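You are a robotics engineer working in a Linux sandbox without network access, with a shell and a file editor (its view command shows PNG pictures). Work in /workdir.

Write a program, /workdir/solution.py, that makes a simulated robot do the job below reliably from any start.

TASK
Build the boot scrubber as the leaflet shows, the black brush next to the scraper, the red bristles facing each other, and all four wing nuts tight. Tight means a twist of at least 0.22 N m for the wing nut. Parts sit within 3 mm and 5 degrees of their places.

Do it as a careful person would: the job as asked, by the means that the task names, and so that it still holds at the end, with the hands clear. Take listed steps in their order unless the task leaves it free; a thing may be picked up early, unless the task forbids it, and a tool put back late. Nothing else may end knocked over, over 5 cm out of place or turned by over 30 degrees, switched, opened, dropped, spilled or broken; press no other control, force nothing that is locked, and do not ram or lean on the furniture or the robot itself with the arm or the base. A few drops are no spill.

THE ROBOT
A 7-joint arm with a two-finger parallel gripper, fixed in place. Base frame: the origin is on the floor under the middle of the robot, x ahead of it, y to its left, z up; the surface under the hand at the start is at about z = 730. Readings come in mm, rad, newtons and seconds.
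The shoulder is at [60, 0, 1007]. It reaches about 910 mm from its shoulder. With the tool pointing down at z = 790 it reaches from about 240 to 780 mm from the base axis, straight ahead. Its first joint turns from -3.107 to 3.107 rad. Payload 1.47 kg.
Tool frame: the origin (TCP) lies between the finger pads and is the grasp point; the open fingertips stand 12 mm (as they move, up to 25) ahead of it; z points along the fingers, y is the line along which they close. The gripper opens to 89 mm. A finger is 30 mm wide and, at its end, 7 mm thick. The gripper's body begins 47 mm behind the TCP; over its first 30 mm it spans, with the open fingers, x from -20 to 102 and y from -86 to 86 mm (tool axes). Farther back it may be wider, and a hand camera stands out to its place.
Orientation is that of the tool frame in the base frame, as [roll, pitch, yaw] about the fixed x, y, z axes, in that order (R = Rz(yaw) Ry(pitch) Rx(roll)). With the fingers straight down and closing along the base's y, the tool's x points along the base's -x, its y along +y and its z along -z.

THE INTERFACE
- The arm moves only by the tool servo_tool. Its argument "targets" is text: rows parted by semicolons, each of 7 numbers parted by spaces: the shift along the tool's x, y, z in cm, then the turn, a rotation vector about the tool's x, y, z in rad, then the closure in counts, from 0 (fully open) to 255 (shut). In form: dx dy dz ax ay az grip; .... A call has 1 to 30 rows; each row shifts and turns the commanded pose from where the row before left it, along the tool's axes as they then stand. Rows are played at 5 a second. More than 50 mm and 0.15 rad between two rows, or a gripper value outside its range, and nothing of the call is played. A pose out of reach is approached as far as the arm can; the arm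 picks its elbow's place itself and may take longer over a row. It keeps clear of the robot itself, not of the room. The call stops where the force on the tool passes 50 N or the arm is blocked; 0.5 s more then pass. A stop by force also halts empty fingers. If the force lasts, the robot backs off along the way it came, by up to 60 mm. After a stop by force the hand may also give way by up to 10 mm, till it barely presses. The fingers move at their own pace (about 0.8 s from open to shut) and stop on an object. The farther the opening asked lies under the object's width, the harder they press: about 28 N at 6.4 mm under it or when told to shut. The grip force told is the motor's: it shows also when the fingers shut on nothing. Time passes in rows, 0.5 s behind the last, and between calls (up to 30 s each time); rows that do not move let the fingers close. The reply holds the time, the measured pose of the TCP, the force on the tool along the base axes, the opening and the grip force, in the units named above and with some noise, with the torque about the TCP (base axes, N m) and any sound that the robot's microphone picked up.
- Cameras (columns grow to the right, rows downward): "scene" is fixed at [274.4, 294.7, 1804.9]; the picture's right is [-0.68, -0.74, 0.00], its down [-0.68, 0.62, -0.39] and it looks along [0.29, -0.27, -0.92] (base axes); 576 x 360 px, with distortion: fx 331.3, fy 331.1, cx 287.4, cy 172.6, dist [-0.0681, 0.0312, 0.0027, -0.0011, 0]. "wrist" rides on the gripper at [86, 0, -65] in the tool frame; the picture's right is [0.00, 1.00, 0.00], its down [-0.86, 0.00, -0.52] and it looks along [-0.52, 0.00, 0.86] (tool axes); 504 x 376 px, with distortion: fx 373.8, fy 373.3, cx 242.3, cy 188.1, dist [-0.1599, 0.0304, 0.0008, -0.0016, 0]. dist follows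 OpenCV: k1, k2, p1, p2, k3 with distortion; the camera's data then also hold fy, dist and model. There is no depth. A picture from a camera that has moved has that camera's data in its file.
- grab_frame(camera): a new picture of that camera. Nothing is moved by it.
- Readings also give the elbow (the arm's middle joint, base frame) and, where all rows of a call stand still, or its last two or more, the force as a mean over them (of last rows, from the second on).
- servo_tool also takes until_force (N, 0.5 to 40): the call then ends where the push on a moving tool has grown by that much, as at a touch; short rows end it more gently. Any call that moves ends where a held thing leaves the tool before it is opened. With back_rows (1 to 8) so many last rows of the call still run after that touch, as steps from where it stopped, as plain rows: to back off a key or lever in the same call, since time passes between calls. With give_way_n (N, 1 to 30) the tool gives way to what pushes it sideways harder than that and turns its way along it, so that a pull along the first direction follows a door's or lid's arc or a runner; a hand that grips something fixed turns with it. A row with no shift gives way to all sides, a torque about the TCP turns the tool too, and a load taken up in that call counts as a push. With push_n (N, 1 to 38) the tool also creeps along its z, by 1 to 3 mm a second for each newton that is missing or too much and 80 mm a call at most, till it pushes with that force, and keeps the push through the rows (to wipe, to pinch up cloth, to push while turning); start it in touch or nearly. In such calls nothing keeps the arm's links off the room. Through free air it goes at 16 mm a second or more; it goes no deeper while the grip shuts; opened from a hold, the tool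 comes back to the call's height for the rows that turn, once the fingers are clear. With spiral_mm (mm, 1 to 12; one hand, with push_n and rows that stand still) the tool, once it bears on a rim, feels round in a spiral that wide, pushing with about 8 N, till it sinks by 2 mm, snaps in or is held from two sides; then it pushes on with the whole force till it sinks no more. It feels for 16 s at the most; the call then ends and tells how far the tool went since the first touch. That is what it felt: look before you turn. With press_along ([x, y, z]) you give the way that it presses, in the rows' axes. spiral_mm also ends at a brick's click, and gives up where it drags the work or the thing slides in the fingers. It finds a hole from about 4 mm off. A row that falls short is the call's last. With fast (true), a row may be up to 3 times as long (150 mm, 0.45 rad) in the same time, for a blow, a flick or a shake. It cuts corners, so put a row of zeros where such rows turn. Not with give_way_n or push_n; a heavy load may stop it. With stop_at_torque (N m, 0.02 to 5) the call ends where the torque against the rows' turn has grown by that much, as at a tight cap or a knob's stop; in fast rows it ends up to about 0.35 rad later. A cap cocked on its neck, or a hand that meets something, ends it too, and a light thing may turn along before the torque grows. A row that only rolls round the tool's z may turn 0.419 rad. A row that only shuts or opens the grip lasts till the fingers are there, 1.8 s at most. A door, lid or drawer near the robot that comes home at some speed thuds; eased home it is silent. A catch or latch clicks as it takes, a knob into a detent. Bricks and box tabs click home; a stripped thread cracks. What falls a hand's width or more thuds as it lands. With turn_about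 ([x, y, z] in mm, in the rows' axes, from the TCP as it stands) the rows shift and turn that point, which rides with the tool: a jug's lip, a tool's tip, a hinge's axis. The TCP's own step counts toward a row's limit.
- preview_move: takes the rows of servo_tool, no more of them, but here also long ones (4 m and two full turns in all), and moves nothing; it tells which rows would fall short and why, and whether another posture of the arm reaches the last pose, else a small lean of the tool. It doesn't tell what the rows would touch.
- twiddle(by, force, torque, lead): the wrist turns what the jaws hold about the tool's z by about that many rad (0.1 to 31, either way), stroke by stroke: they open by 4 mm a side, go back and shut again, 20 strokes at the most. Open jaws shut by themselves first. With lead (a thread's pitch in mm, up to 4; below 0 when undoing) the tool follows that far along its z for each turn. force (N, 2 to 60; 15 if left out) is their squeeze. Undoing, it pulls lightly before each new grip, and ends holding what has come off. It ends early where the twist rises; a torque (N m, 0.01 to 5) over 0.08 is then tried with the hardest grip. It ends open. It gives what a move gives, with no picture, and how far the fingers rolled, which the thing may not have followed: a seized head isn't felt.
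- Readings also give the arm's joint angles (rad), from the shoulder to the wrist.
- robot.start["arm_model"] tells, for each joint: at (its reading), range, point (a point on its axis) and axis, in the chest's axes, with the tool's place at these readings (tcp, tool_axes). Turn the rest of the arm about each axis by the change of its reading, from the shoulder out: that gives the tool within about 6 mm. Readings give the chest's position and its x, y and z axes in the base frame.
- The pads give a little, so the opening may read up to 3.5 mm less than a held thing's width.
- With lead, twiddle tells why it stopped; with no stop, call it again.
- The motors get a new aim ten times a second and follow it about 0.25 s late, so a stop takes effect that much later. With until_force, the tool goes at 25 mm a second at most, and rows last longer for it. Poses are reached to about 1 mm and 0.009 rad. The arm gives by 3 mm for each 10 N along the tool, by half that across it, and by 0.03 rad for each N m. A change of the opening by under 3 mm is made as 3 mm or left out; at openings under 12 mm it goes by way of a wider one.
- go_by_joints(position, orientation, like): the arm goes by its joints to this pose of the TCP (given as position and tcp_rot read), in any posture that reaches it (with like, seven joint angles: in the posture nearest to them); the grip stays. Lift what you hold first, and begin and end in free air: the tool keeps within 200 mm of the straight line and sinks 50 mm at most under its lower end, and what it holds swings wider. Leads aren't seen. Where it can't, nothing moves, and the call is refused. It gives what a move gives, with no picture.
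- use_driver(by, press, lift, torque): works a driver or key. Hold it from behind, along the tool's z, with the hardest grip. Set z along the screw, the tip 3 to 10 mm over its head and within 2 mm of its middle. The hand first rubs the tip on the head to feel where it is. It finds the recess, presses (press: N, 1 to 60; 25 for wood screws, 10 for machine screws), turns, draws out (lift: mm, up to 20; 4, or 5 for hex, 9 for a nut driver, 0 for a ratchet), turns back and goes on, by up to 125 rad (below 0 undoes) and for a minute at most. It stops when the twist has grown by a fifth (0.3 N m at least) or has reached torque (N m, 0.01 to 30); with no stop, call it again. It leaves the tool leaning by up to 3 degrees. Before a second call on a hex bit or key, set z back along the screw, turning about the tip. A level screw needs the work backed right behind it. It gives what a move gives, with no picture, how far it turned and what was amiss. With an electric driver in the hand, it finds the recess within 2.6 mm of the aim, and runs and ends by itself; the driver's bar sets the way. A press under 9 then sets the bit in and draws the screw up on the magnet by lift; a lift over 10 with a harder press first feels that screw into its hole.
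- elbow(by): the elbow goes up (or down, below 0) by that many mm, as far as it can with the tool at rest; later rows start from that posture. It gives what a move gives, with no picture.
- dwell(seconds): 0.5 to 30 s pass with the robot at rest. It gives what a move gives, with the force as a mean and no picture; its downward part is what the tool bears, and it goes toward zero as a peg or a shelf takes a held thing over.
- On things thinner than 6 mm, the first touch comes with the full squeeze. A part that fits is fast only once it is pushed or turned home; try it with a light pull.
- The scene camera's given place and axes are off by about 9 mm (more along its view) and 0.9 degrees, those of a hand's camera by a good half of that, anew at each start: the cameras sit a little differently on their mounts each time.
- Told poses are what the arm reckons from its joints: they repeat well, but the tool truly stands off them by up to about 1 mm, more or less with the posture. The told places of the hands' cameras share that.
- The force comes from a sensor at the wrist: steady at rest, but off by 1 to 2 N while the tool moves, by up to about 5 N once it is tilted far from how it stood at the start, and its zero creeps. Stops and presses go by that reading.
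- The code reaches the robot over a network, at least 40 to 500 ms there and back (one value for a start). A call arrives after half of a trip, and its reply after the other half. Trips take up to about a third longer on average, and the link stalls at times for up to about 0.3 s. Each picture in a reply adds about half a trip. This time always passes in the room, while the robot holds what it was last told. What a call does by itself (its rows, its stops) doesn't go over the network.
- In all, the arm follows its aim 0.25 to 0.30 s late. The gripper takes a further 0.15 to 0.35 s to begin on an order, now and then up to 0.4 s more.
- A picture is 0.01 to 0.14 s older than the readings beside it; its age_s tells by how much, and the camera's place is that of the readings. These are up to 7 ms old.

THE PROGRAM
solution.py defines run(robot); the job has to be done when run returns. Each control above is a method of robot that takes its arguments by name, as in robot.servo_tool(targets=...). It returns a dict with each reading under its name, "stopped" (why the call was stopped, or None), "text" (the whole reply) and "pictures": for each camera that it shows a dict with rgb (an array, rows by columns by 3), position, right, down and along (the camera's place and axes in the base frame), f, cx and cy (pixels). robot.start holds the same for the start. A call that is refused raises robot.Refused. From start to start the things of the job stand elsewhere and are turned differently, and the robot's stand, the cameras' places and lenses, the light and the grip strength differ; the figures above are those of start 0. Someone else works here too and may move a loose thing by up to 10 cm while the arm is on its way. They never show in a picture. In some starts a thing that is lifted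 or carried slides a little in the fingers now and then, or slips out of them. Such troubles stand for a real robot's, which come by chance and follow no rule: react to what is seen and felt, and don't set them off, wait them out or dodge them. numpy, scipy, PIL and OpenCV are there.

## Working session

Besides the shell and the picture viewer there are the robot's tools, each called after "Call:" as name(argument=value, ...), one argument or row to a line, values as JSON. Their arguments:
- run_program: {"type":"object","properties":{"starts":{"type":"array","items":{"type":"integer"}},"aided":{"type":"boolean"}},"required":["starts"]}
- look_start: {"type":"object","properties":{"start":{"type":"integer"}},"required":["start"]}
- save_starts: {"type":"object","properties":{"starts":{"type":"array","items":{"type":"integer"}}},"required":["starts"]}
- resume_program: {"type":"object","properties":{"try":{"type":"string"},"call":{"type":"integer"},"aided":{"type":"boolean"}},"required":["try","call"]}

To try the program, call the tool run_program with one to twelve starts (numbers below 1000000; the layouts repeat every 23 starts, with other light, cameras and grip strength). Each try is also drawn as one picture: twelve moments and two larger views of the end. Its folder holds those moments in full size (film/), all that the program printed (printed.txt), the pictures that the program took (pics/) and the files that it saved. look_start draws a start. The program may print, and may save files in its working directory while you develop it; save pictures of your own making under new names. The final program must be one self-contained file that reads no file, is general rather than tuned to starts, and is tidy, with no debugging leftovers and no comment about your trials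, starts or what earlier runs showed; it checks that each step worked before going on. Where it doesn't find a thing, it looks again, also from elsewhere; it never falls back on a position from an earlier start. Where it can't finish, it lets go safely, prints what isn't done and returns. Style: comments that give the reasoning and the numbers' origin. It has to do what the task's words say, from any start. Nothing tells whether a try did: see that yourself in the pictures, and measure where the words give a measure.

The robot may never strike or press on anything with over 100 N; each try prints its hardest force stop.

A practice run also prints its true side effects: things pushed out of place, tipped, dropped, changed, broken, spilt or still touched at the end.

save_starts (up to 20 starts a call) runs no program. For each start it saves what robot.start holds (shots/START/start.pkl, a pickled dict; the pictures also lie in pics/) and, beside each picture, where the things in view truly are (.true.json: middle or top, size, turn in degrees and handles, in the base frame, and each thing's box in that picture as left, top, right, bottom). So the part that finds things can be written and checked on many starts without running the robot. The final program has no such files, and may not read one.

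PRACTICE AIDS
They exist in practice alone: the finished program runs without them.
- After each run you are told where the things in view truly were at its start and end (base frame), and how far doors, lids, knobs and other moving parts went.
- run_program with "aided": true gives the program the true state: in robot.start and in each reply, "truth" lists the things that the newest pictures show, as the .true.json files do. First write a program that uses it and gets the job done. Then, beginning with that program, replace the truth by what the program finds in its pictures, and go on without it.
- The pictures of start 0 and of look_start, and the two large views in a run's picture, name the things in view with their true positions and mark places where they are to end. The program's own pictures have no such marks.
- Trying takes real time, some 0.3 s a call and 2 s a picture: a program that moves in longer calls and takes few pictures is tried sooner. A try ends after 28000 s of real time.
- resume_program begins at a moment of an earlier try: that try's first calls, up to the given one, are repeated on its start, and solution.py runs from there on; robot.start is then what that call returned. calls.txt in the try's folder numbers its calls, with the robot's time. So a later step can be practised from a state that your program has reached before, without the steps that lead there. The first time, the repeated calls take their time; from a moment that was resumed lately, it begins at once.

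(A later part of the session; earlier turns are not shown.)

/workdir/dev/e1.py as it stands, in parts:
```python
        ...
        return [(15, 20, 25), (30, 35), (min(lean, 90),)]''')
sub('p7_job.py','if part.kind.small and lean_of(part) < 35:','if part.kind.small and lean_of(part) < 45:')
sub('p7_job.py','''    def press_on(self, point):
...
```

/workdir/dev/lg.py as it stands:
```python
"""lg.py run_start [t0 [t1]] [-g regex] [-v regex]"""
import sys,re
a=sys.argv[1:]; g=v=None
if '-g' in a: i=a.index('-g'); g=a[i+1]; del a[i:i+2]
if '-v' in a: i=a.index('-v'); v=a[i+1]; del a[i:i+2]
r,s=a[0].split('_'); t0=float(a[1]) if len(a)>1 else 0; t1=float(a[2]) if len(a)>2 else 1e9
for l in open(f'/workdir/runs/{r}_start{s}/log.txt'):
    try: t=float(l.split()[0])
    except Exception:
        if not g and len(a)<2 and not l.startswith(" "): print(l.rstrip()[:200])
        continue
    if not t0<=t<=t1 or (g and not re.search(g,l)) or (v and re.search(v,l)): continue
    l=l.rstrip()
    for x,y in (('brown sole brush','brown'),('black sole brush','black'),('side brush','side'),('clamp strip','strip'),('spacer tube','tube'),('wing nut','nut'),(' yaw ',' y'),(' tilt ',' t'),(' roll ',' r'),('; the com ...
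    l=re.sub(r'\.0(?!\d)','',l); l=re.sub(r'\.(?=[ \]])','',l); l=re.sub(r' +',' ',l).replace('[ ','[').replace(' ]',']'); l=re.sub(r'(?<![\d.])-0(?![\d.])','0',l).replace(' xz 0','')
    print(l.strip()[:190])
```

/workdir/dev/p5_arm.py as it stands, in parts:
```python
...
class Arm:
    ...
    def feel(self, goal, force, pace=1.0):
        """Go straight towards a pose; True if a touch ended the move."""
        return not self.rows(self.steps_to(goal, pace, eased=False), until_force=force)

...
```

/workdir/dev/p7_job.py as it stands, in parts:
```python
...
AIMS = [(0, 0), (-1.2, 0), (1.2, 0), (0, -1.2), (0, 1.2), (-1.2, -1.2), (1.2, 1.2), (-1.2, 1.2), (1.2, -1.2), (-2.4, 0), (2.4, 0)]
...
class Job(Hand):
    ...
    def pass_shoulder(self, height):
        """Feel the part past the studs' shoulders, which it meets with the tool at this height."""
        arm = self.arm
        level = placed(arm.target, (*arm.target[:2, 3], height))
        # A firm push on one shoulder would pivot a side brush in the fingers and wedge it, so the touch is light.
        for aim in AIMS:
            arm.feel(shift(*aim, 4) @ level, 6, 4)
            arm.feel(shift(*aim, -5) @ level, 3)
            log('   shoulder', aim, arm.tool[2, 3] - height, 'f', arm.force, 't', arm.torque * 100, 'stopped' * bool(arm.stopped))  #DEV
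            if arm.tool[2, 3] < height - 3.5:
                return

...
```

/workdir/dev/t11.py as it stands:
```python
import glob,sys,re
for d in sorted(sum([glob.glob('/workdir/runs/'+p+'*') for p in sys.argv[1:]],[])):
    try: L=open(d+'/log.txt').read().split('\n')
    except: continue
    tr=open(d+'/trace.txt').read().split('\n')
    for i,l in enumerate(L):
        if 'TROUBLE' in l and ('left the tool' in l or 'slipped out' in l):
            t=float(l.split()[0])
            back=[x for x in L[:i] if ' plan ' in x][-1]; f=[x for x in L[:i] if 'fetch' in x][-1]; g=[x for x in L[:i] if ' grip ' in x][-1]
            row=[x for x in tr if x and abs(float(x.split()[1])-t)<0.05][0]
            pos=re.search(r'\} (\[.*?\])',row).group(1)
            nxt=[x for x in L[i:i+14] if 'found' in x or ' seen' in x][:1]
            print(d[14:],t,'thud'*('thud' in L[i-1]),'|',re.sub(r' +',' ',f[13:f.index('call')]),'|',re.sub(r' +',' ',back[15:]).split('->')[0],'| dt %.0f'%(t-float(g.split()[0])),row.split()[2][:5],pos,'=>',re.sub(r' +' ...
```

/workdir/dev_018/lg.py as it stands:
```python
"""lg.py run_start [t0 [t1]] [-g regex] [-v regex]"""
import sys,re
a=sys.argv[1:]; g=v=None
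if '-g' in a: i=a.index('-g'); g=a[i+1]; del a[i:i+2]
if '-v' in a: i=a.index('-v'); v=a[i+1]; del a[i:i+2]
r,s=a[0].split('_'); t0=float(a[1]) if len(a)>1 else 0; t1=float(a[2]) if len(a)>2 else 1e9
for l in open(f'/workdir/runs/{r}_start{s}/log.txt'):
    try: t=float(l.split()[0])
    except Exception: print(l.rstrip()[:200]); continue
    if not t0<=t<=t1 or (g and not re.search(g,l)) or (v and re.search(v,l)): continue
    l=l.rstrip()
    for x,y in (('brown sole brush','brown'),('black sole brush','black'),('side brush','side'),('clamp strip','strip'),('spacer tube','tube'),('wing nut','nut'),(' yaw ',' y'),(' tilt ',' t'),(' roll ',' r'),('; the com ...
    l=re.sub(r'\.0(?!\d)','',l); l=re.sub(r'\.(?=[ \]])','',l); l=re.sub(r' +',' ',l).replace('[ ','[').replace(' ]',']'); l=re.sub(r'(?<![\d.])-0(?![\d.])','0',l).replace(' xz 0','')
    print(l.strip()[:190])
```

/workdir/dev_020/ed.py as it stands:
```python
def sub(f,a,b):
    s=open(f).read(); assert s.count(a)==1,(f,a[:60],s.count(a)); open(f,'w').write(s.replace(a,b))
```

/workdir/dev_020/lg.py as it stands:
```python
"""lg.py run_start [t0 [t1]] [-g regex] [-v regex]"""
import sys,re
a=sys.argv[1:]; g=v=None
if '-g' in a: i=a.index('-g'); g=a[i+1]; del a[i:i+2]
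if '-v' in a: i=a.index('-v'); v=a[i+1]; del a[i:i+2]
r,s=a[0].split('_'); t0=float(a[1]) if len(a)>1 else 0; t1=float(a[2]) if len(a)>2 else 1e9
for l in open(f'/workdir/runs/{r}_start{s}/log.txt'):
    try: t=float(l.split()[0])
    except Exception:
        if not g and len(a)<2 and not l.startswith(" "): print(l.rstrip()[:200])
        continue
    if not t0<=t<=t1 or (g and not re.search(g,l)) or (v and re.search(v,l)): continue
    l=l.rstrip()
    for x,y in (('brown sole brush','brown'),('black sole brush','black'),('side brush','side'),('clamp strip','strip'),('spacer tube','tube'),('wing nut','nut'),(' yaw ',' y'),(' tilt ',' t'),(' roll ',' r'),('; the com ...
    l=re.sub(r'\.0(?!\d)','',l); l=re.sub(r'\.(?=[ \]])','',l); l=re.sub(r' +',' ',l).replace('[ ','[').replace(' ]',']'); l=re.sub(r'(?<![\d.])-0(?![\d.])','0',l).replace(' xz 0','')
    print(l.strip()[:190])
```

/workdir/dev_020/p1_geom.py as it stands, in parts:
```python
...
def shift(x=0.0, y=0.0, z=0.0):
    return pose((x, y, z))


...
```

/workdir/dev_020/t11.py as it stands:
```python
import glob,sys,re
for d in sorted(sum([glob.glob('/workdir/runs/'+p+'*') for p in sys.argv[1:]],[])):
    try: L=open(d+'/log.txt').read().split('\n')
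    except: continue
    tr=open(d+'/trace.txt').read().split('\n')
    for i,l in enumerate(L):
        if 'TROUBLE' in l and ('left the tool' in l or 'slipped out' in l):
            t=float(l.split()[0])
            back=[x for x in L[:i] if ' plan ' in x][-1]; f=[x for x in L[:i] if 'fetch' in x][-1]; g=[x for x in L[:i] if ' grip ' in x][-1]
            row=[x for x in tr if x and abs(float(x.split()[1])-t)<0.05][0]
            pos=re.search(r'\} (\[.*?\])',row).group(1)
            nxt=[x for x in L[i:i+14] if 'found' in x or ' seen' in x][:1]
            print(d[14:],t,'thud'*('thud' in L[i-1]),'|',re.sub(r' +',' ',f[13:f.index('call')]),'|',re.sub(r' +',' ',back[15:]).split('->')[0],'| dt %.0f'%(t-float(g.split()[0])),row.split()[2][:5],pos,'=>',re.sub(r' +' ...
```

Call:
run_program(
  starts=[112,106],
  aided=true,
)

```text
start 112: the program ran to its end; ended at 293 s after 149 calls; force stops 0; side effects: none; picture: runs/026_start112/film.png
truly, at the start (base frame, mm): black sole brush middle [778.0, -309.0, 760.0], turned -90.0 degrees; brown sole brush middle [706.0, -309.0, 760.0], turned -90.0 degrees; brown sole brush middle [634.0, -309.0, 760.0], turned -90.0 degrees; mud scraper middle [573.0, -309.0, 766.0], turned -90.0 degrees; side brush middle [698.0, 338.0, 758.0], turned -90.0 degrees; clamp strip middle [698.0, 163.0, 751.0], turned -90.0 degrees; side brush middle [698.0, 246.0, 758.0], turned -90.0 degrees; clamp strip middle [698.0, -181.0, 751.0], turned -90.0 degrees; spacer tube middle [548.0, 407.0, 739.0], turned 1.0 degrees; spacer tube middle [533.0, 290.0, 759.0], turned -90.0 degrees; spacer tube middle [568.0, 249.0, 759.0], turned 27.0 degrees; spacer tube middle [519.0, 119.0, 759.0], turned 37.0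 degrees; wing nut middle [547.0, -184.0, 749.0], turned 18.0 degrees; wing nut middle [518.0, -232.0, 751.0], turned -90.0 degrees; wing nut middle [436.0, -255.0, 738.0], turned -137.0 degrees; wing nut middle [506.0, -366.0, 749.0], turned -21.0 degrees
truly, at the end (base frame, mm): black sole brush middle [778.0, -309.0, 760.0], turned -90.0 degrees; brown sole brush middle [706.0, -309.0, 760.0], turned -90.0 degrees; brown sole brush middle [634.0, -309.0, 760.0], turned -90.0 degrees; mud scraper middle [573.0, -309.0, 766.0], turned -90.0 degrees; side brush middle [698.0, 338.0, 758.0], turned -90.0 degrees; clamp strip middle [698.0, 163.0, 751.0], turned -90.0 degrees; side brush middle [685.0, 70.0, 768.0], turned -90.0 degrees; clamp strip middle [698.0, -181.0, 751.0], turned -90.0 degrees; spacer tube middle [548.0, 407.0, 739.0], turned 1.0 degrees; spacer tube middle [533.0, 290.0, 759.0], turned -90.0 degrees; spacer tube middle [568.0, 249.0, 759.0], turned 27.0 degrees; spacer tube middle [519.0, 119.0, 759.0], turned 37.0 degrees; wing nut middle [550.0, -183.0, 749.0], turned 18.0 degrees; wing nut middle [518.0, -232.0, 751.0], turned -90.0 degrees; wing nut middle [436.0, -255.0, 738.0], turned -137.0 degrees; wing nut middle [508.0, -367.0, 749.0], turned -21.0 degrees
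The boot scrubber is built, and its four wing nuts are tight.

start 106: the program ran to its end; ended at 269 s after 145 calls; force stops 0; side effects: none; picture: runs/026_start106/film.png
truly, at the start (base frame, mm): black sole brush middle [778.0, -259.0, 760.0], turned -90.0 degrees; brown sole brush middle [706.0, -259.0, 760.0], turned -90.0 degrees; brown sole brush middle [634.0, -259.0, 760.0], turned -90.0 degrees; mud scraper middle [573.0, -259.0, 766.0], turned -90.0 degrees; side brush middle [698.0, 388.0, 758.0], turned -90.0 degrees; clamp strip middle [698.0, 213.0, 751.0], turned -90.0 degrees; side brush middle [698.0, 296.0, 758.0], turned -90.0 degrees; clamp strip middle [698.0, -131.0, 751.0], turned -90.0 degrees; spacer tube middle [464.0, 427.0, 739.0], turned -100.0 degrees; spacer tube middle [562.0, 390.0, 759.0], turned 39.0 degrees; spacer tube middle [504.0, 169.0, 759.0], turned 147.0 degrees; spacer tube middle [441.0, 78.0, 748.0], turned 17.0 degrees; wing nut middle [419.0, -98.0, 738.0], turned 40.0 degrees; wing nut middle [511.0, -118.0, 749.0], turned 50.0 degrees; wing nut middle [507.0, -253.0, 749.0], turned -178.0 degrees; wing nut middle [423.0, -286.0, 738.0], turned -8.0 degrees
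truly, at the end (base frame, mm): black sole brush middle [778.0, -259.0, 760.0], turned -90.0 degrees; brown sole brush middle [706.0, -259.0, 760.0], turned -90.0 degrees; brown sole brush middle [634.0, -259.0, 760.0], turned -90.0 degrees; mud scraper middle [573.0, -259.0, 766.0], turned -90.0 degrees; side brush middle [698.0, 388.0, 758.0], turned -90.0 degrees; clamp strip middle [698.0, 213.0, 751.0], turned -90.0 degrees; side brush middle [685.0, 120.0, 768.0], turned -90.0 degrees; clamp strip middle [698.0, -131.0, 751.0], turned -90.0 degrees; spacer tube middle [464.0, 427.0, 739.0], turned -100.0 degrees; spacer tube middle [562.0, 390.0, 759.0], turned 39.0 degrees; spacer tube middle [504.0, 169.0, 759.0], turned 147.0 degrees; spacer tube middle [441.0, 78.0, 748.0], turned 17.0 degrees; wing nut middle [419.0, -98.0, 738.0], turned 40.0 degrees; wing nut middle [513.0, -116.0, 749.0], turned 50.0 degrees; wing nut middle [510.0, -253.0, 749.0], turned -178.0 degrees; wing nut middle [423.0, -286.0, 738.0], turned -8.0 degrees
The boot scrubber is built, and its four wing nuts are tight.
```

```bash
cd /workdir/dev; for s in 112 106; do python3 lg.py 026_$s -g 'scraper|should|OFFSET|result|lowered|TROUBLE|base ch|Error' | cut -c1-120; done
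```

```text
30.6 found scraper [572.4 -309.6 764.6] y90 t0 0.86 | [573 -309 766] y-90 t0
73.4 shoulder (0 0) -4.25 f [0.5 0.2 -1.8] t [-4 8 0]
76 lowered [0.2 0.1 0.9] drop -0.21 f [0 0.2 -1.7]
80.5 OFFSET (1.3 0) [0.2 0.2 -1.5]
84.9 shoulder (0 0) -3.97 f [-0.1 0.5 -1.5] t [-7 4 1]
87 result [1.6 0.1 10.5] False | [686 70 812] y-90 t0
91.7 OFFSET (-1.3 0) [2.3 0 -2.4]
95.8 shoulder (0 0) 1.18 f [1.7 0.4 0.3] t [-6 9 -1] stopped
99.5 shoulder (-1.2 0) 1.28 f [3.6 0.3 -2.5] t [-14 -5 -1] stopped
103.8 shoulder (1.2 0) -5.62 f [0.3 0.1 -1.4] t [-2 5 0]
105.8 result [0 0.1 9.8] False | [684 69 811] y-90 t0
110.5 OFFSET (0 1.3) [0.3 0 -1.4]
114.1 shoulder (0 0) 0.92 f [-0.3 0 -0.2] t [0 -1 0] stopped
118 shoulder (-1.2 0) 0.12 f [-0.1 0.3 -0.1] t [-7 -8 1] stopped
121.6 shoulder (1.2 0) 1.12 f [-0.4 -0.2 -0.3] t [2 0 2] stopped
125.8 shoulder (0 -1.2) -5.18 f [0.2 0.3 -1.4] t [-5 3 1]
127.8 result [1.4 0.2 9.7] False | [686 70 811] y-90 t0
132.7 OFFSET (0 -1.3) [-0.2 2.2 -1.3]
136.4 shoulder (0 0) 1.09 f [0.2 0.8 -0.1] t [1 -7 -3] stopped
140 shoulder (-1.2 0) 1.19 f [0 0.9 0] t [0 -6 -2] stopped
143.1 shoulder (1.2 0) 2.19 f [-0.7 1 -1.3] t [-5 6 -3] stopped
146.8 shoulder (0 -1.2) 1.39 f [0.8 3 -2] t [-6 2 -2] stopped
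150.9 shoulder (0 1.2) -5.21 f [0.2 0.1 -1.2] t [-2 4 1]
153 result [1.4 0.1 9.6] False | [686 70 811] y-90 t0
157.7 OFFSET (0.9 0.9) [-0.4 0.1 -1.6]
161.2 shoulder (0 0) 0.84 f [-0.9 0.4 -0.4] t [-6 -1 3] stopped
165.4 shoulder (-1.2 0) -4.96 f [0 0.7 -1.4] t [-10 1 0]
167.5 result [1.3 0.9 9.8] False | [686 70 811] y-90 t0
172.2 OFFSET (-0.9 -0.9) [0.1 0.3 -1.7]
176 shoulder (0 0) 0.95 f [0 0.6 -0.2] t [-6 -17 -1] stopped
179.5 shoulder (-1.2 0) 1.15 f [-0.2 0.6 -0.8] t [-7 -10 0] stopped
183.1 shoulder (1.2 0) 0.85 f [-0.1 0.9 -0.2] t [-4 -5 1] stopped
186.5 shoulder (0 -1.2) 0.95 f [0.9 2.6 -1.3] t [0 -5 1] stopped
190.9 shoulder (0 1.2) 0.75 f [0.4 0.3 -0.1] t [-3 -10 -1] stopped
194.6 shoulder (-1.2 -1.2) 0.85 f [-0.2 1.3 -0.2] t [-1 -12 1] stopped
198.9 shoulder (1.2 1.2) 1.65 f [-0.3 0.6 -1.9] t [-9 -1 0] stopped
203.3 shoulder (-1.2 1.2) -4.95 f [0 0.5 -1.7] t [-7 1 1]
205.3 result [-0.2 0.6 10] False | [684 70 812] y-90 t0
210.9 OFFSET (0.9 -0.9) [-2 1.2 -1.8]
214 shoulder (0 0) 3.32 f [-5.2 0.1 0.1] t [-1 10 8] stopped
217.5 shoulder (-1.2 0) 0.72 f [-0.4 0.6 -0.3] t [-7 -7 1] stopped
220.8 shoulder (1.2 0) 0.72 f [-0.4 0.6 -0.3] t [-8 2 2] stopped
223.7 shoulder (0 -1.2) 3.72 f [-3.6 1.5 -1] t [-4 4 -1] stopped
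226.7 shoulder (0 1.2) 3.72 f [-2.8 -0.2 -1.9] t [-6 9 3] stopped
230.1 shoulder (-1.2 -1.2) 0.82 f [0.5 1.7 -2] t [1 0 0] stopped
233.4 shoulder (1.2 1.2) 2.82 f [-2.6 -0.1 -0.7] t [0 10 4] stopped
237.1 shoulder (-1.2 1.2) 0.72 f [0.9 0.3 0.3] t [-2 17 0] stopped
240.5 shoulder (1.2 -1.2) 0.92 f [-2.3 1.4 -1.4] t [-7 2 -1] stopped
244.4 shoulder (-2.4 0) 0.72 f [0.2 0.2 0.1] t [3 12 -1] stopped
247.9 shoulder (2.4 0) 0.52 f [-0.8 0.2 -0.9] t [0 3 -2] stopped
249.7 result [1.7 -0.5 33.6] True | [686 69 836] y-90 t0
253.2 OFFSET (-0.9 0.9) [1.3 0.5 -1.6]
257.2 shoulder (0 0) 0.25 f [0.3 0.1 -0.3] t [-4 -4 0] stopped
261.2 shoulder (-1.2 0) 0.75 f [3.9 -0.3 -2.3] t [-5 1 -3] stopped
265.9 shoulder (1.2 0) 0.15 f [-0.2 0.5 0.2] t [-8 -1 1] stopped
270.4 shoulder (0 -1.2) -5.35 f [0.1 0.1 -1.6] t [-2 2 1]
272.4 result [-0.1 -0.2 9.6] False | [684 69 812] y-90 t0
289.8 base checked 0.71 [-0.1 0.2 0 0 0 0]
29.3 found scraper [573.7 -260.1 765.2] y90 t0 0.75 | [573 -259 766] y-90 t0
75 shoulder (0 0) -4.23 f [0 0.3 -1.3] t [4 3 3]
77.4 lowered [0.4 0.1 1.5] drop -0.09 f [0.1 -0.1 -1.2]
81.5 OFFSET (1.3 0) [-0.1 0.3 -1.3]
84.9 shoulder (0 0) 0.65 f [-0.6 -0.5 0.2] t [9 -7 0] stopped
88.4 shoulder (-1.2 0) 0.85 f [0 -0.4 -0.9] t [6 -7 -2] stopped
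90.8 shoulder (1.2 0) 2.35 f [-0.9 -0.2 -1.5] t [6 3 1] stopped
93.8 shoulder (0 -1.2) 0.95 f [-0.2 1.6 -1.9] t [4 2 0] stopped
97.7 shoulder (0 1.2) -4.25 f [0.2 -0.2 -1.3] t [3 3 0]
99.5 result [1.5 1.1 10.3] False | [686 121 812] y-90 t0
104.5 OFFSET (-1.3 0) [2.7 -0.8 -1.4]
107.5 shoulder (0 0) 3.7 f [1.4 -0.3 -1.8] t [3 -4 -4] stopped
111 shoulder (-1.2 0) 1.1 f [4 0.3 -2.5] t [1 -6 -6] stopped
115.7 shoulder (1.2 0) -4.9 f [0.1 0 -1.3] t [0 2 -1]
117.6 result [0.3 0.5 9.7] False | [685 120 812] y-90 t0
121.7 OFFSET (0 1.3) [0.1 -1 -1.5]
125.3 shoulder (0 0) 0.62 f [0.3 -0.6 0.7] t [6 14 1] stopped
128.6 shoulder (-1.2 0) 0.62 f [0.9 -0.8 0.2] t [6 12 1] stopped
132.1 shoulder (1.2 0) 0.52 f [0.5 -0.3 0.3] t [0 13 2] stopped
136 shoulder (0 -1.2) -5.28 f [0.3 -0.3 -1.1] t [4 4 -1]
137.9 result [0.7 -0.1 9.7] False | [685 119 812] y-90 t0
142 OFFSET (0 -1.3) [-0.2 0.5 -1.5]
145.7 shoulder (0 0) 0.27 f [-0.3 -0.1 -0.1] t [5 -4 0] stopped
149.3 shoulder (-1.2 0) 0.57 f [1 0.3 0] t [6 10 3] stopped
152.6 shoulder (1.2 0) 0.57 f [0 0 -0.8] t [4 6 -2] stopped
156 shoulder (0 -1.2) 0.67 f [1.2 2 -0.5] t [9 4 1] stopped
160 shoulder (0 1.2) -5.03 f [0.3 -0.2 -1.1] t [2 4 -1]
161.8 result [1.1 0.3 9.9] False | [685 120 812] y-90 t0
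166 OFFSET (0.9 0.9) [0.1 -0.4 -1.4]
169.7 shoulder (0 0) 0.23 f [0.2 0 -0.6] t [0 5 0] stopped
173.2 shoulder (-1.2 0) 0.43 f [-0.1 -0.2 -0.8] t [3 -1 -1] stopped
176.4 shoulder (1.2 0) 0.53 f [-1.3 -0.1 -0.6] t [2 -1 3] stopped
179.7 shoulder (0 -1.2) 0.33 f [-0.7 -0.3 -0.2] t [4 -5 0] stopped
182.8 shoulder (0 1.2) 2.53 f [-0.1 -1.5 -2.1] t [-1 1 -1] stopped
186.6 shoulder (-1.2 -1.2) -4.47 f [0.3 -0.2 -1.2] t [3 4 -1]
188.5 result [0.2 -0.2 10.4] False | [685 119 813] y-90 t0
192.7 OFFSET (-0.9 -0.9) [0.9 0.3 -1.5]
196.3 shoulder (0 0) 0.51 f [-0.2 0.1 0.1] t [6 -9 -4] stopped
199.3 shoulder (-1.2 0) 0.51 f [1.6 0.6 -0.4] t [6 0 -2] stopped
202.6 shoulder (1.2 0) 0.21 f [-0.3 1 0] t [2 -8 6] stopped
205.9 shoulder (0 -1.2) 0.51 f [2.7 2.2 -2.3] t [8 -5 -2] stopped
209 shoulder (0 1.2) 2.11 f [1.4 -0.1 -1.8] t [2 -4 -4] stopped
211.6 shoulder (-1.2 -1.2) 3.91 f [0.6 -0.1 -1.6] t [3 -1 0] stopped
215.2 shoulder (1.2 1.2) -4.49 f [0.4 -0.2 -1.5] t [3 6 -1]
217.1 result [0.5 0.7 10.4] False | [685 120 813] y-90 t0
221.3 OFFSET (0.9 -0.9) [0 -0.1 -1.5]
224.8 shoulder (0 0) 0.33 f [-0.2 -0.3 0.2] t [4 5 0] stopped
228.7 shoulder (-1.2 0) -5.47 f [0.1 0.1 -1.1] t [-2 2 -1]
230.6 result [0 -0.3 9.8] False | [685 119 812] y-90 t0
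234.8 OFFSET (-0.9 0.9) [0.2 -0.5 -1.6]
238.4 shoulder (0 0) 0.46 f [-0.2 -0.3 0.4] t [7 -29 -2] stopped
241.6 shoulder (-1.2 0) 0.76 f [1.2 -0.6 -1.9] t [3 -6 -1] stopped
244.8 shoulder (1.2 0) 0.26 f [0 -0.5 -0.3] t [5 -5 1] stopped
249 shoulder (0 -1.2) -5.04 f [0 -0.3 -1.7] t [4 0 0]
250.9 result [-0.7 -0.5 10.5] False | [684 119 813] y-90 t0
266.1 base checked 0.71 [-0.4 0.3 0 0 0 0.1]
```

```bash
cd /workdir/dev; python3 - <<'EOF'
from ed import sub
sub('p7_job.py','''        for aim in AIMS:
            arm.feel(shift(*aim, 4) @ level, 6, 4)''','''        for aim in 0.6 * np.array(AIMS):    # it passes from about 0.6 mm off
            arm.feel(shift(*aim, 4) @ level, 6, 4)''')
EOF
for s in 92 94 95 97 100 103 109 110 111 113; do echo == $s; python3 lg.py 025_$s -g 'TROUBLE|SOUND|refused|not confirmed|astray|base|too high|spiral|shove' -v 'not where|mount' | cut -c1-150; done; python3 t11.py 025 | sed 's/\.[0-9]\+//g; s/wing //g; s/spacer //g; s/tilt /t/g; s/roll /r/g; s/yaw /y/g' | cut -c1-220
```

```text
== 92
186.8 astray [0.5 -0.1 3.5] [-1.9 -2.5 4.8] 7 {'until_force': 7} False
189.2 astray [0.4 0 3.5] [-0.3 -0.4 -0.4] 1 {} False
1118.5 swing refused [437.8 -274.3 971] y28 t75 r0 [-0.77 0.26 0 1.71 0 1.17 2.22] [-1.13 0.1 0 2.31 1.35 1.41 -2.4]
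== 94
234.4 swing refused [431.3 211.1 966.7] y-36 t70 r0 [0.62 -0.11 0.08 2.26 -0.29 0.74 -2.32] [1.05 -0.02 0 2.41 -1.26 1.39 2.38]
457.4 astray [2.3 0.4 1.5] [0.2 -0.4 0.2] 1 {} False
== 95
117.8 astray [0.9 -1 7] [-1.2 0.3 5.6] 1 {} False
745 swing refused [436.6 -295.3 970.7] y23 t75 r0 [-0.81 0.32 -0.08 1.64 0.03 1.19 1.14] [-1.15 0.1 0 2.32 1.41 1.36 -2.4]
908.4 astray [1.5 0.1 2.4] [0.8 0.7 4.2] 1 {} False
908.4 TROUBLE the fingers closed to 16 mm
910.1 astray [1.1 0.1 2.4] [0.4 -0.3 -0.1] 1 {} False
== 97
129.2 astray [0.8 -0.8 5.5] [-0.4 -0.4 4.7] 1 {} False
525.3 swing refused [517.2 -210.6 1019.7] y-25 t25 r0 [-0.84 0.09 -0.04 2.21 1.46 1.32 -2.27] [-0.43 -0.21 0 2.27 0 0.64 0]
887 swing refused [436.3 -285.4 972] y23 t74 r0 [-0.8 0.26 -0.04 1.71 0.01 1.17 1.89] [-1.13 0.07 0 2.34 1.4 1.34 -2.38]
1059.4 swing refused [528.5 -269.2 972.1] y85 t73 r9 [-0.61 0.4 -0.08 1.52 0.04 1.23 2.8] [-0.97 0.48 0 1.79 1.21 1.61 -2.48]
== 100
135.5 shove y-3 t40 r0 [776.5 -226.6 771.6] [88.9 -4 0]
342.9 swing refused [436.7 176.3 966.1] y-58 t70 r0 [0.54 -0.23 0.05 2.37 -0.26 0.72 -2.41] [0.98 0.16 0 2.18 -1.03 1.61 2.43]
412.8 swing refused [427.3 342.9 966.2] y-10 t70 r0 [0.88 0.39 0.1 1.6 -0.36 0.94 -2.17] [1.14 0.05 0 2.34 -1.5 1.15 2.33]
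586.8 TROUBLE the hand cannot get at it
1264 swing refused [442.8 -52.3 970.4] y70 t75 r0 [-0.12 0.05 -0.01 1.99 0 1.1 1.8] [-0.75 0.07 0 2.35 1.1 1.63 -2.48]
== 103
101.3 astray [0.2 -0.4 4.1] [-1.7 -3.3 4] 7 {'until_force': 7} False
103 astray [0.2 -0.4 4.1] [0.1 -0.5 -0.2] 1 {} False
353.2 TROUBLE a move was stopped (row 5: the held thing left the tool)
512.1 not confirmed 56 nut [426.1 -129.5 745.7] y-17 t61 xz 61 [0.43 0.27] | [432 -132 740] y156 t0
656.5 SOUND ['heard: thud']
658.5 astray [0.1 -0.2 2.7] [0.4 -0.6 0] 8 {} True
658.5 TROUBLE a move was stopped (row 7: the held thing left the tool)
659.4 astray [0.1 -0.2 2.7] [0.1 -0.4 -0.3] 1 {} False
660.6 astray [0.1 -0.2 2.6] [0.1 -0.6 -0.2] 1 {} False
== 109
107.7 TROUBLE it does not sit in its place
121.7 base checked 0.94 [0 0 0 0 0 0]
329.5 swing refused [433.1 231.1 967.1] y-30 t70 r0 [0.62 -0.07 0.1 2.2 -0.26 0.73 -2.42] [1.06 -0.02 0 2.42 -1.31 1.33 2.37]
436.2 astray [0.3 0.2 2.9] [0.3 -0.5 2.2] 11 {'until_force': 14} False
923.8 not confirmed 74 nut [448.6 -180.3 741.5] y-12 t0 [0.38 0.23] | [447 -180 740] y168 t0
963.1 astray [-0.4 0.9 2.7] [-3.3 1 3.3] 1 {'until_force': 14} False
964.9 astray [-0.5 0.8 2.7] [0.4 -0.3 0.1] 1 {} False
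== 110
132.1 astray [1.4 -1 5.4] [-0.1 0.3 4.6] 1 {} False
132.1 TROUBLE no clear way was found
133.1 astray [1.4 -1 5.4] [-0.1 0.5 4.7] 1 {} False
804.6 swing refused [424.9 -204.6 1020] y-30 t25 r0 [-1.04 0.06 -0.06 2.23 1.21 1.59 -2.33] [-0.51 -0.51 0 2.52 0 0.69 0.01]
815.2 not confirmed 61 nut [445.7 -221.6 741.3] y130 t0 [0.29 0.05] | [446 -221 740] y130 t0
975.2 swing refused [437.5 -266.2 971.2] y27 t75 r0 [-0.8 0.19 -0.03 1.81 0.01 1.14 1.49] [-1.12 0.07 0 2.35 1.38 1.39 -2.4]
1002.7 not confirmed 69 nut [447.6 -262.6 741.3] y118 t0 [0.28 0.08] | [447 -262 740] y118 t0
== 111
141.1 astray [1.5 -0.5 7.4] [-2.3 -0.1 6.3] 1 {} False
189.2 astray [0.3 0.5 2.6] [-2.1 -0.1 4] 7 {'until_force': 7} False
191.2 astray [0.3 0.5 2.6] [0.1 0.1 0.2] 1 {} False
375.5 swing refused [433.8 234.9 965.9] y-43 t70 r0 [0.62 -0.07 0.09 2.22 -0.21 0.68 -2.58] [1.08 0.13 0 2.23 -1.14 1.5 2.39]
591.8 swing refused [445.1 -111.1 970.3] y76 t76 r0 [-0.34 -0.02 0.02 2.07 0 1.09 1.18] [-0.85 0.26 0 2.11 0.99 1.77 -2.5]
769 swing refused [439.4 -226.3 970.6] y39 t73 r0 [-0.71 0 -0.02 2.04 0 1.1 2.43] [-1.07 0.09 0 2.3 1.24 1.47 -2.4]
966.4 swing refused [437.9 -284.6 970.4] y28 t73 r0 [-0.77 0.26 -0.04 1.71 0.01 1.17 2.88] [-1.14 0.12 0 2.27 1.33 1.4 -2.38]
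1152.7 swing refused [442 -189.2 970.3] y58 t76 r0 [-0.48 0.33 -0.04 1.62 0.01 1.19 1.28] [-1.01 0.24 0 2.14 1.09 1.68 -2.46]
== 113
70.6 astray [0.1 -0.3 2.9] [-1.5 -2.3 3.6] 6 {'until_force': 7} False
72.3 astray [0.1 -0.3 2.9] [0.2 -0.3 -0.1] 1 {} False
129.6 TROUBLE no clear way was found
355.4 astray [1 0.2 3.9] [-0.5 -0.3 3.2] 13 {'until_force': 14} False
357.1 astray [1.1 0.2 3.9] [0 -0.5 0.2] 1 {} False
392.3 astray [0.4 0.2 10.3] [-0.3 -0.3 0.1] 2 {} False
394.5 astray [0.7 0.5 10.1] [-0.1 -0.3 -0.1] 2 {} False
398.6 astray [1 -0.6 12.7] [-1.6 -0.3 4.7] 17 {'until_force': 10} False
400.6 astray [-0.6 0 9.1] [0 -0.4 0.1] 2 {} False
540.2 spiral to [-2.8 -0.2 -0.1] way 7.05 row 6: it sank and bears again or is held from two sides
662.9 base checked 0.87 [-1.5 -0.4 0 0 0 -0.6]
714.6 astray [1 -0.2 4.4] [-0.1 -1 6.9] 11 {'until_force': 7} False
025_start103 353  | side brush [696 245 758] y-180 t0 xz -0  | final y0 t0 r-0 w 57 75 cost 0  | dt 2 servo [697, 246, 888] =>  seen 43 side brush [696. 336 758] y179 t0 xz 0 [0, 0] 
025_start103 658  | nut [ 497 -137 749] y140 t87 xz 17  | stage y-130 t0 r0 w 38 50 cost 30 grounded  | dt 2 servo [490, -147, 955] =>  seen 62 nut [ 452 -266 738] y85 t87 xz 7 [0, 0] 
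025_start112 437  | side brush [697 243 758] y180 t0 xz -0  | final y0 t0 r-0 w 57 75 cost 0  | dt 2 servo [698, 245, 879] =>  seen 46 side brush [698. 336 758] y180 t0 xz -0 [0, 0] 
025_start112 455  | side brush [697 335 758] y-180 t0 xz 0  | final y-0 t0 r0 w 57 75 cost 7  | dt 2 servo [669, 330, 885] =>  found side brush [694 331 758] y-180 t0 xz -0 0 
```

```bash
cd /workdir/dev; ls; wc -l p*.py; cat build.py; ls /workdir/runs | tail -30
```

```text
build.py
cam0.py
dv.py
e1.py
ed.py
fitfing.py
fitnut.py
harness.py
kin.py
lg.py
lib0.py
mont.py
mounts.pkl
off.py
p1_geom.py
p2_view.py
p3_parts.py
p4_scene.py
p5_arm.py
p6_plan.py
p7_job.py
see.py
sfm.py
sh.py
short.py
t10.py
t11.py
t12.py
t2.py
t3.py
t4.py
t5.py
t6.py
t7.py
t8.py
t9.py
t_.py
tplan.py
tr.py
truth.py
tsurvey.py
x1.py
x2.py
x3.py
   133 p1_geom.py
   206 p2_view.py
   184 p3_parts.py
   363 p4_scene.py
   185 p5_arm.py
   368 p6_plan.py
   607 p7_job.py
  2046 total
"""build.py final | dev [RUN CALL] [FILE]"""
import sys,glob,re,base64
mode=sys.argv[1]; a=sys.argv[2:]
src='\n\n'.join(open(f).read().strip('\n')+'\n' for f in sorted(glob.glob('/workdir/dev/p[0-9]_*.py')))
if mode=='final':
    src='\n'.join(l for l in src.split('\n') if not l.rstrip().endswith('#DEV'))
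else:
    src+=open('/workdir/dev/harness.py').read()
    if len(a)>=2:
        r,s=a[0].split('_'); src+="import base64\nSTATE = pickle.loads(base64.b64decode(%r))\n"%base64.b64encode(open(f'/workdir/runs/{r}_start{s}/s{int(a[1]):03d}.pkl','rb').read()); a=a[2:]
    if a: src+='\n'+open(a[0]).read()
compile(src,'solution','exec')
open('/workdir/solution.py','w').write(src); print(len(src.split('\n')),'lines')
019_start67
019_start68
020_start69
020_start70
020_start72
020_start74
020_start75
020_start77
020_start78
020_start80
020_start81
020_start89
021_start74
022_start89
023_start74
024_start74
025_start100
025_start103
025_start106
025_start109
025_start110
025_start111
025_start112
025_start113
025_start92
025_start94
025_start95
025_start97
026_start106
026_start112
```

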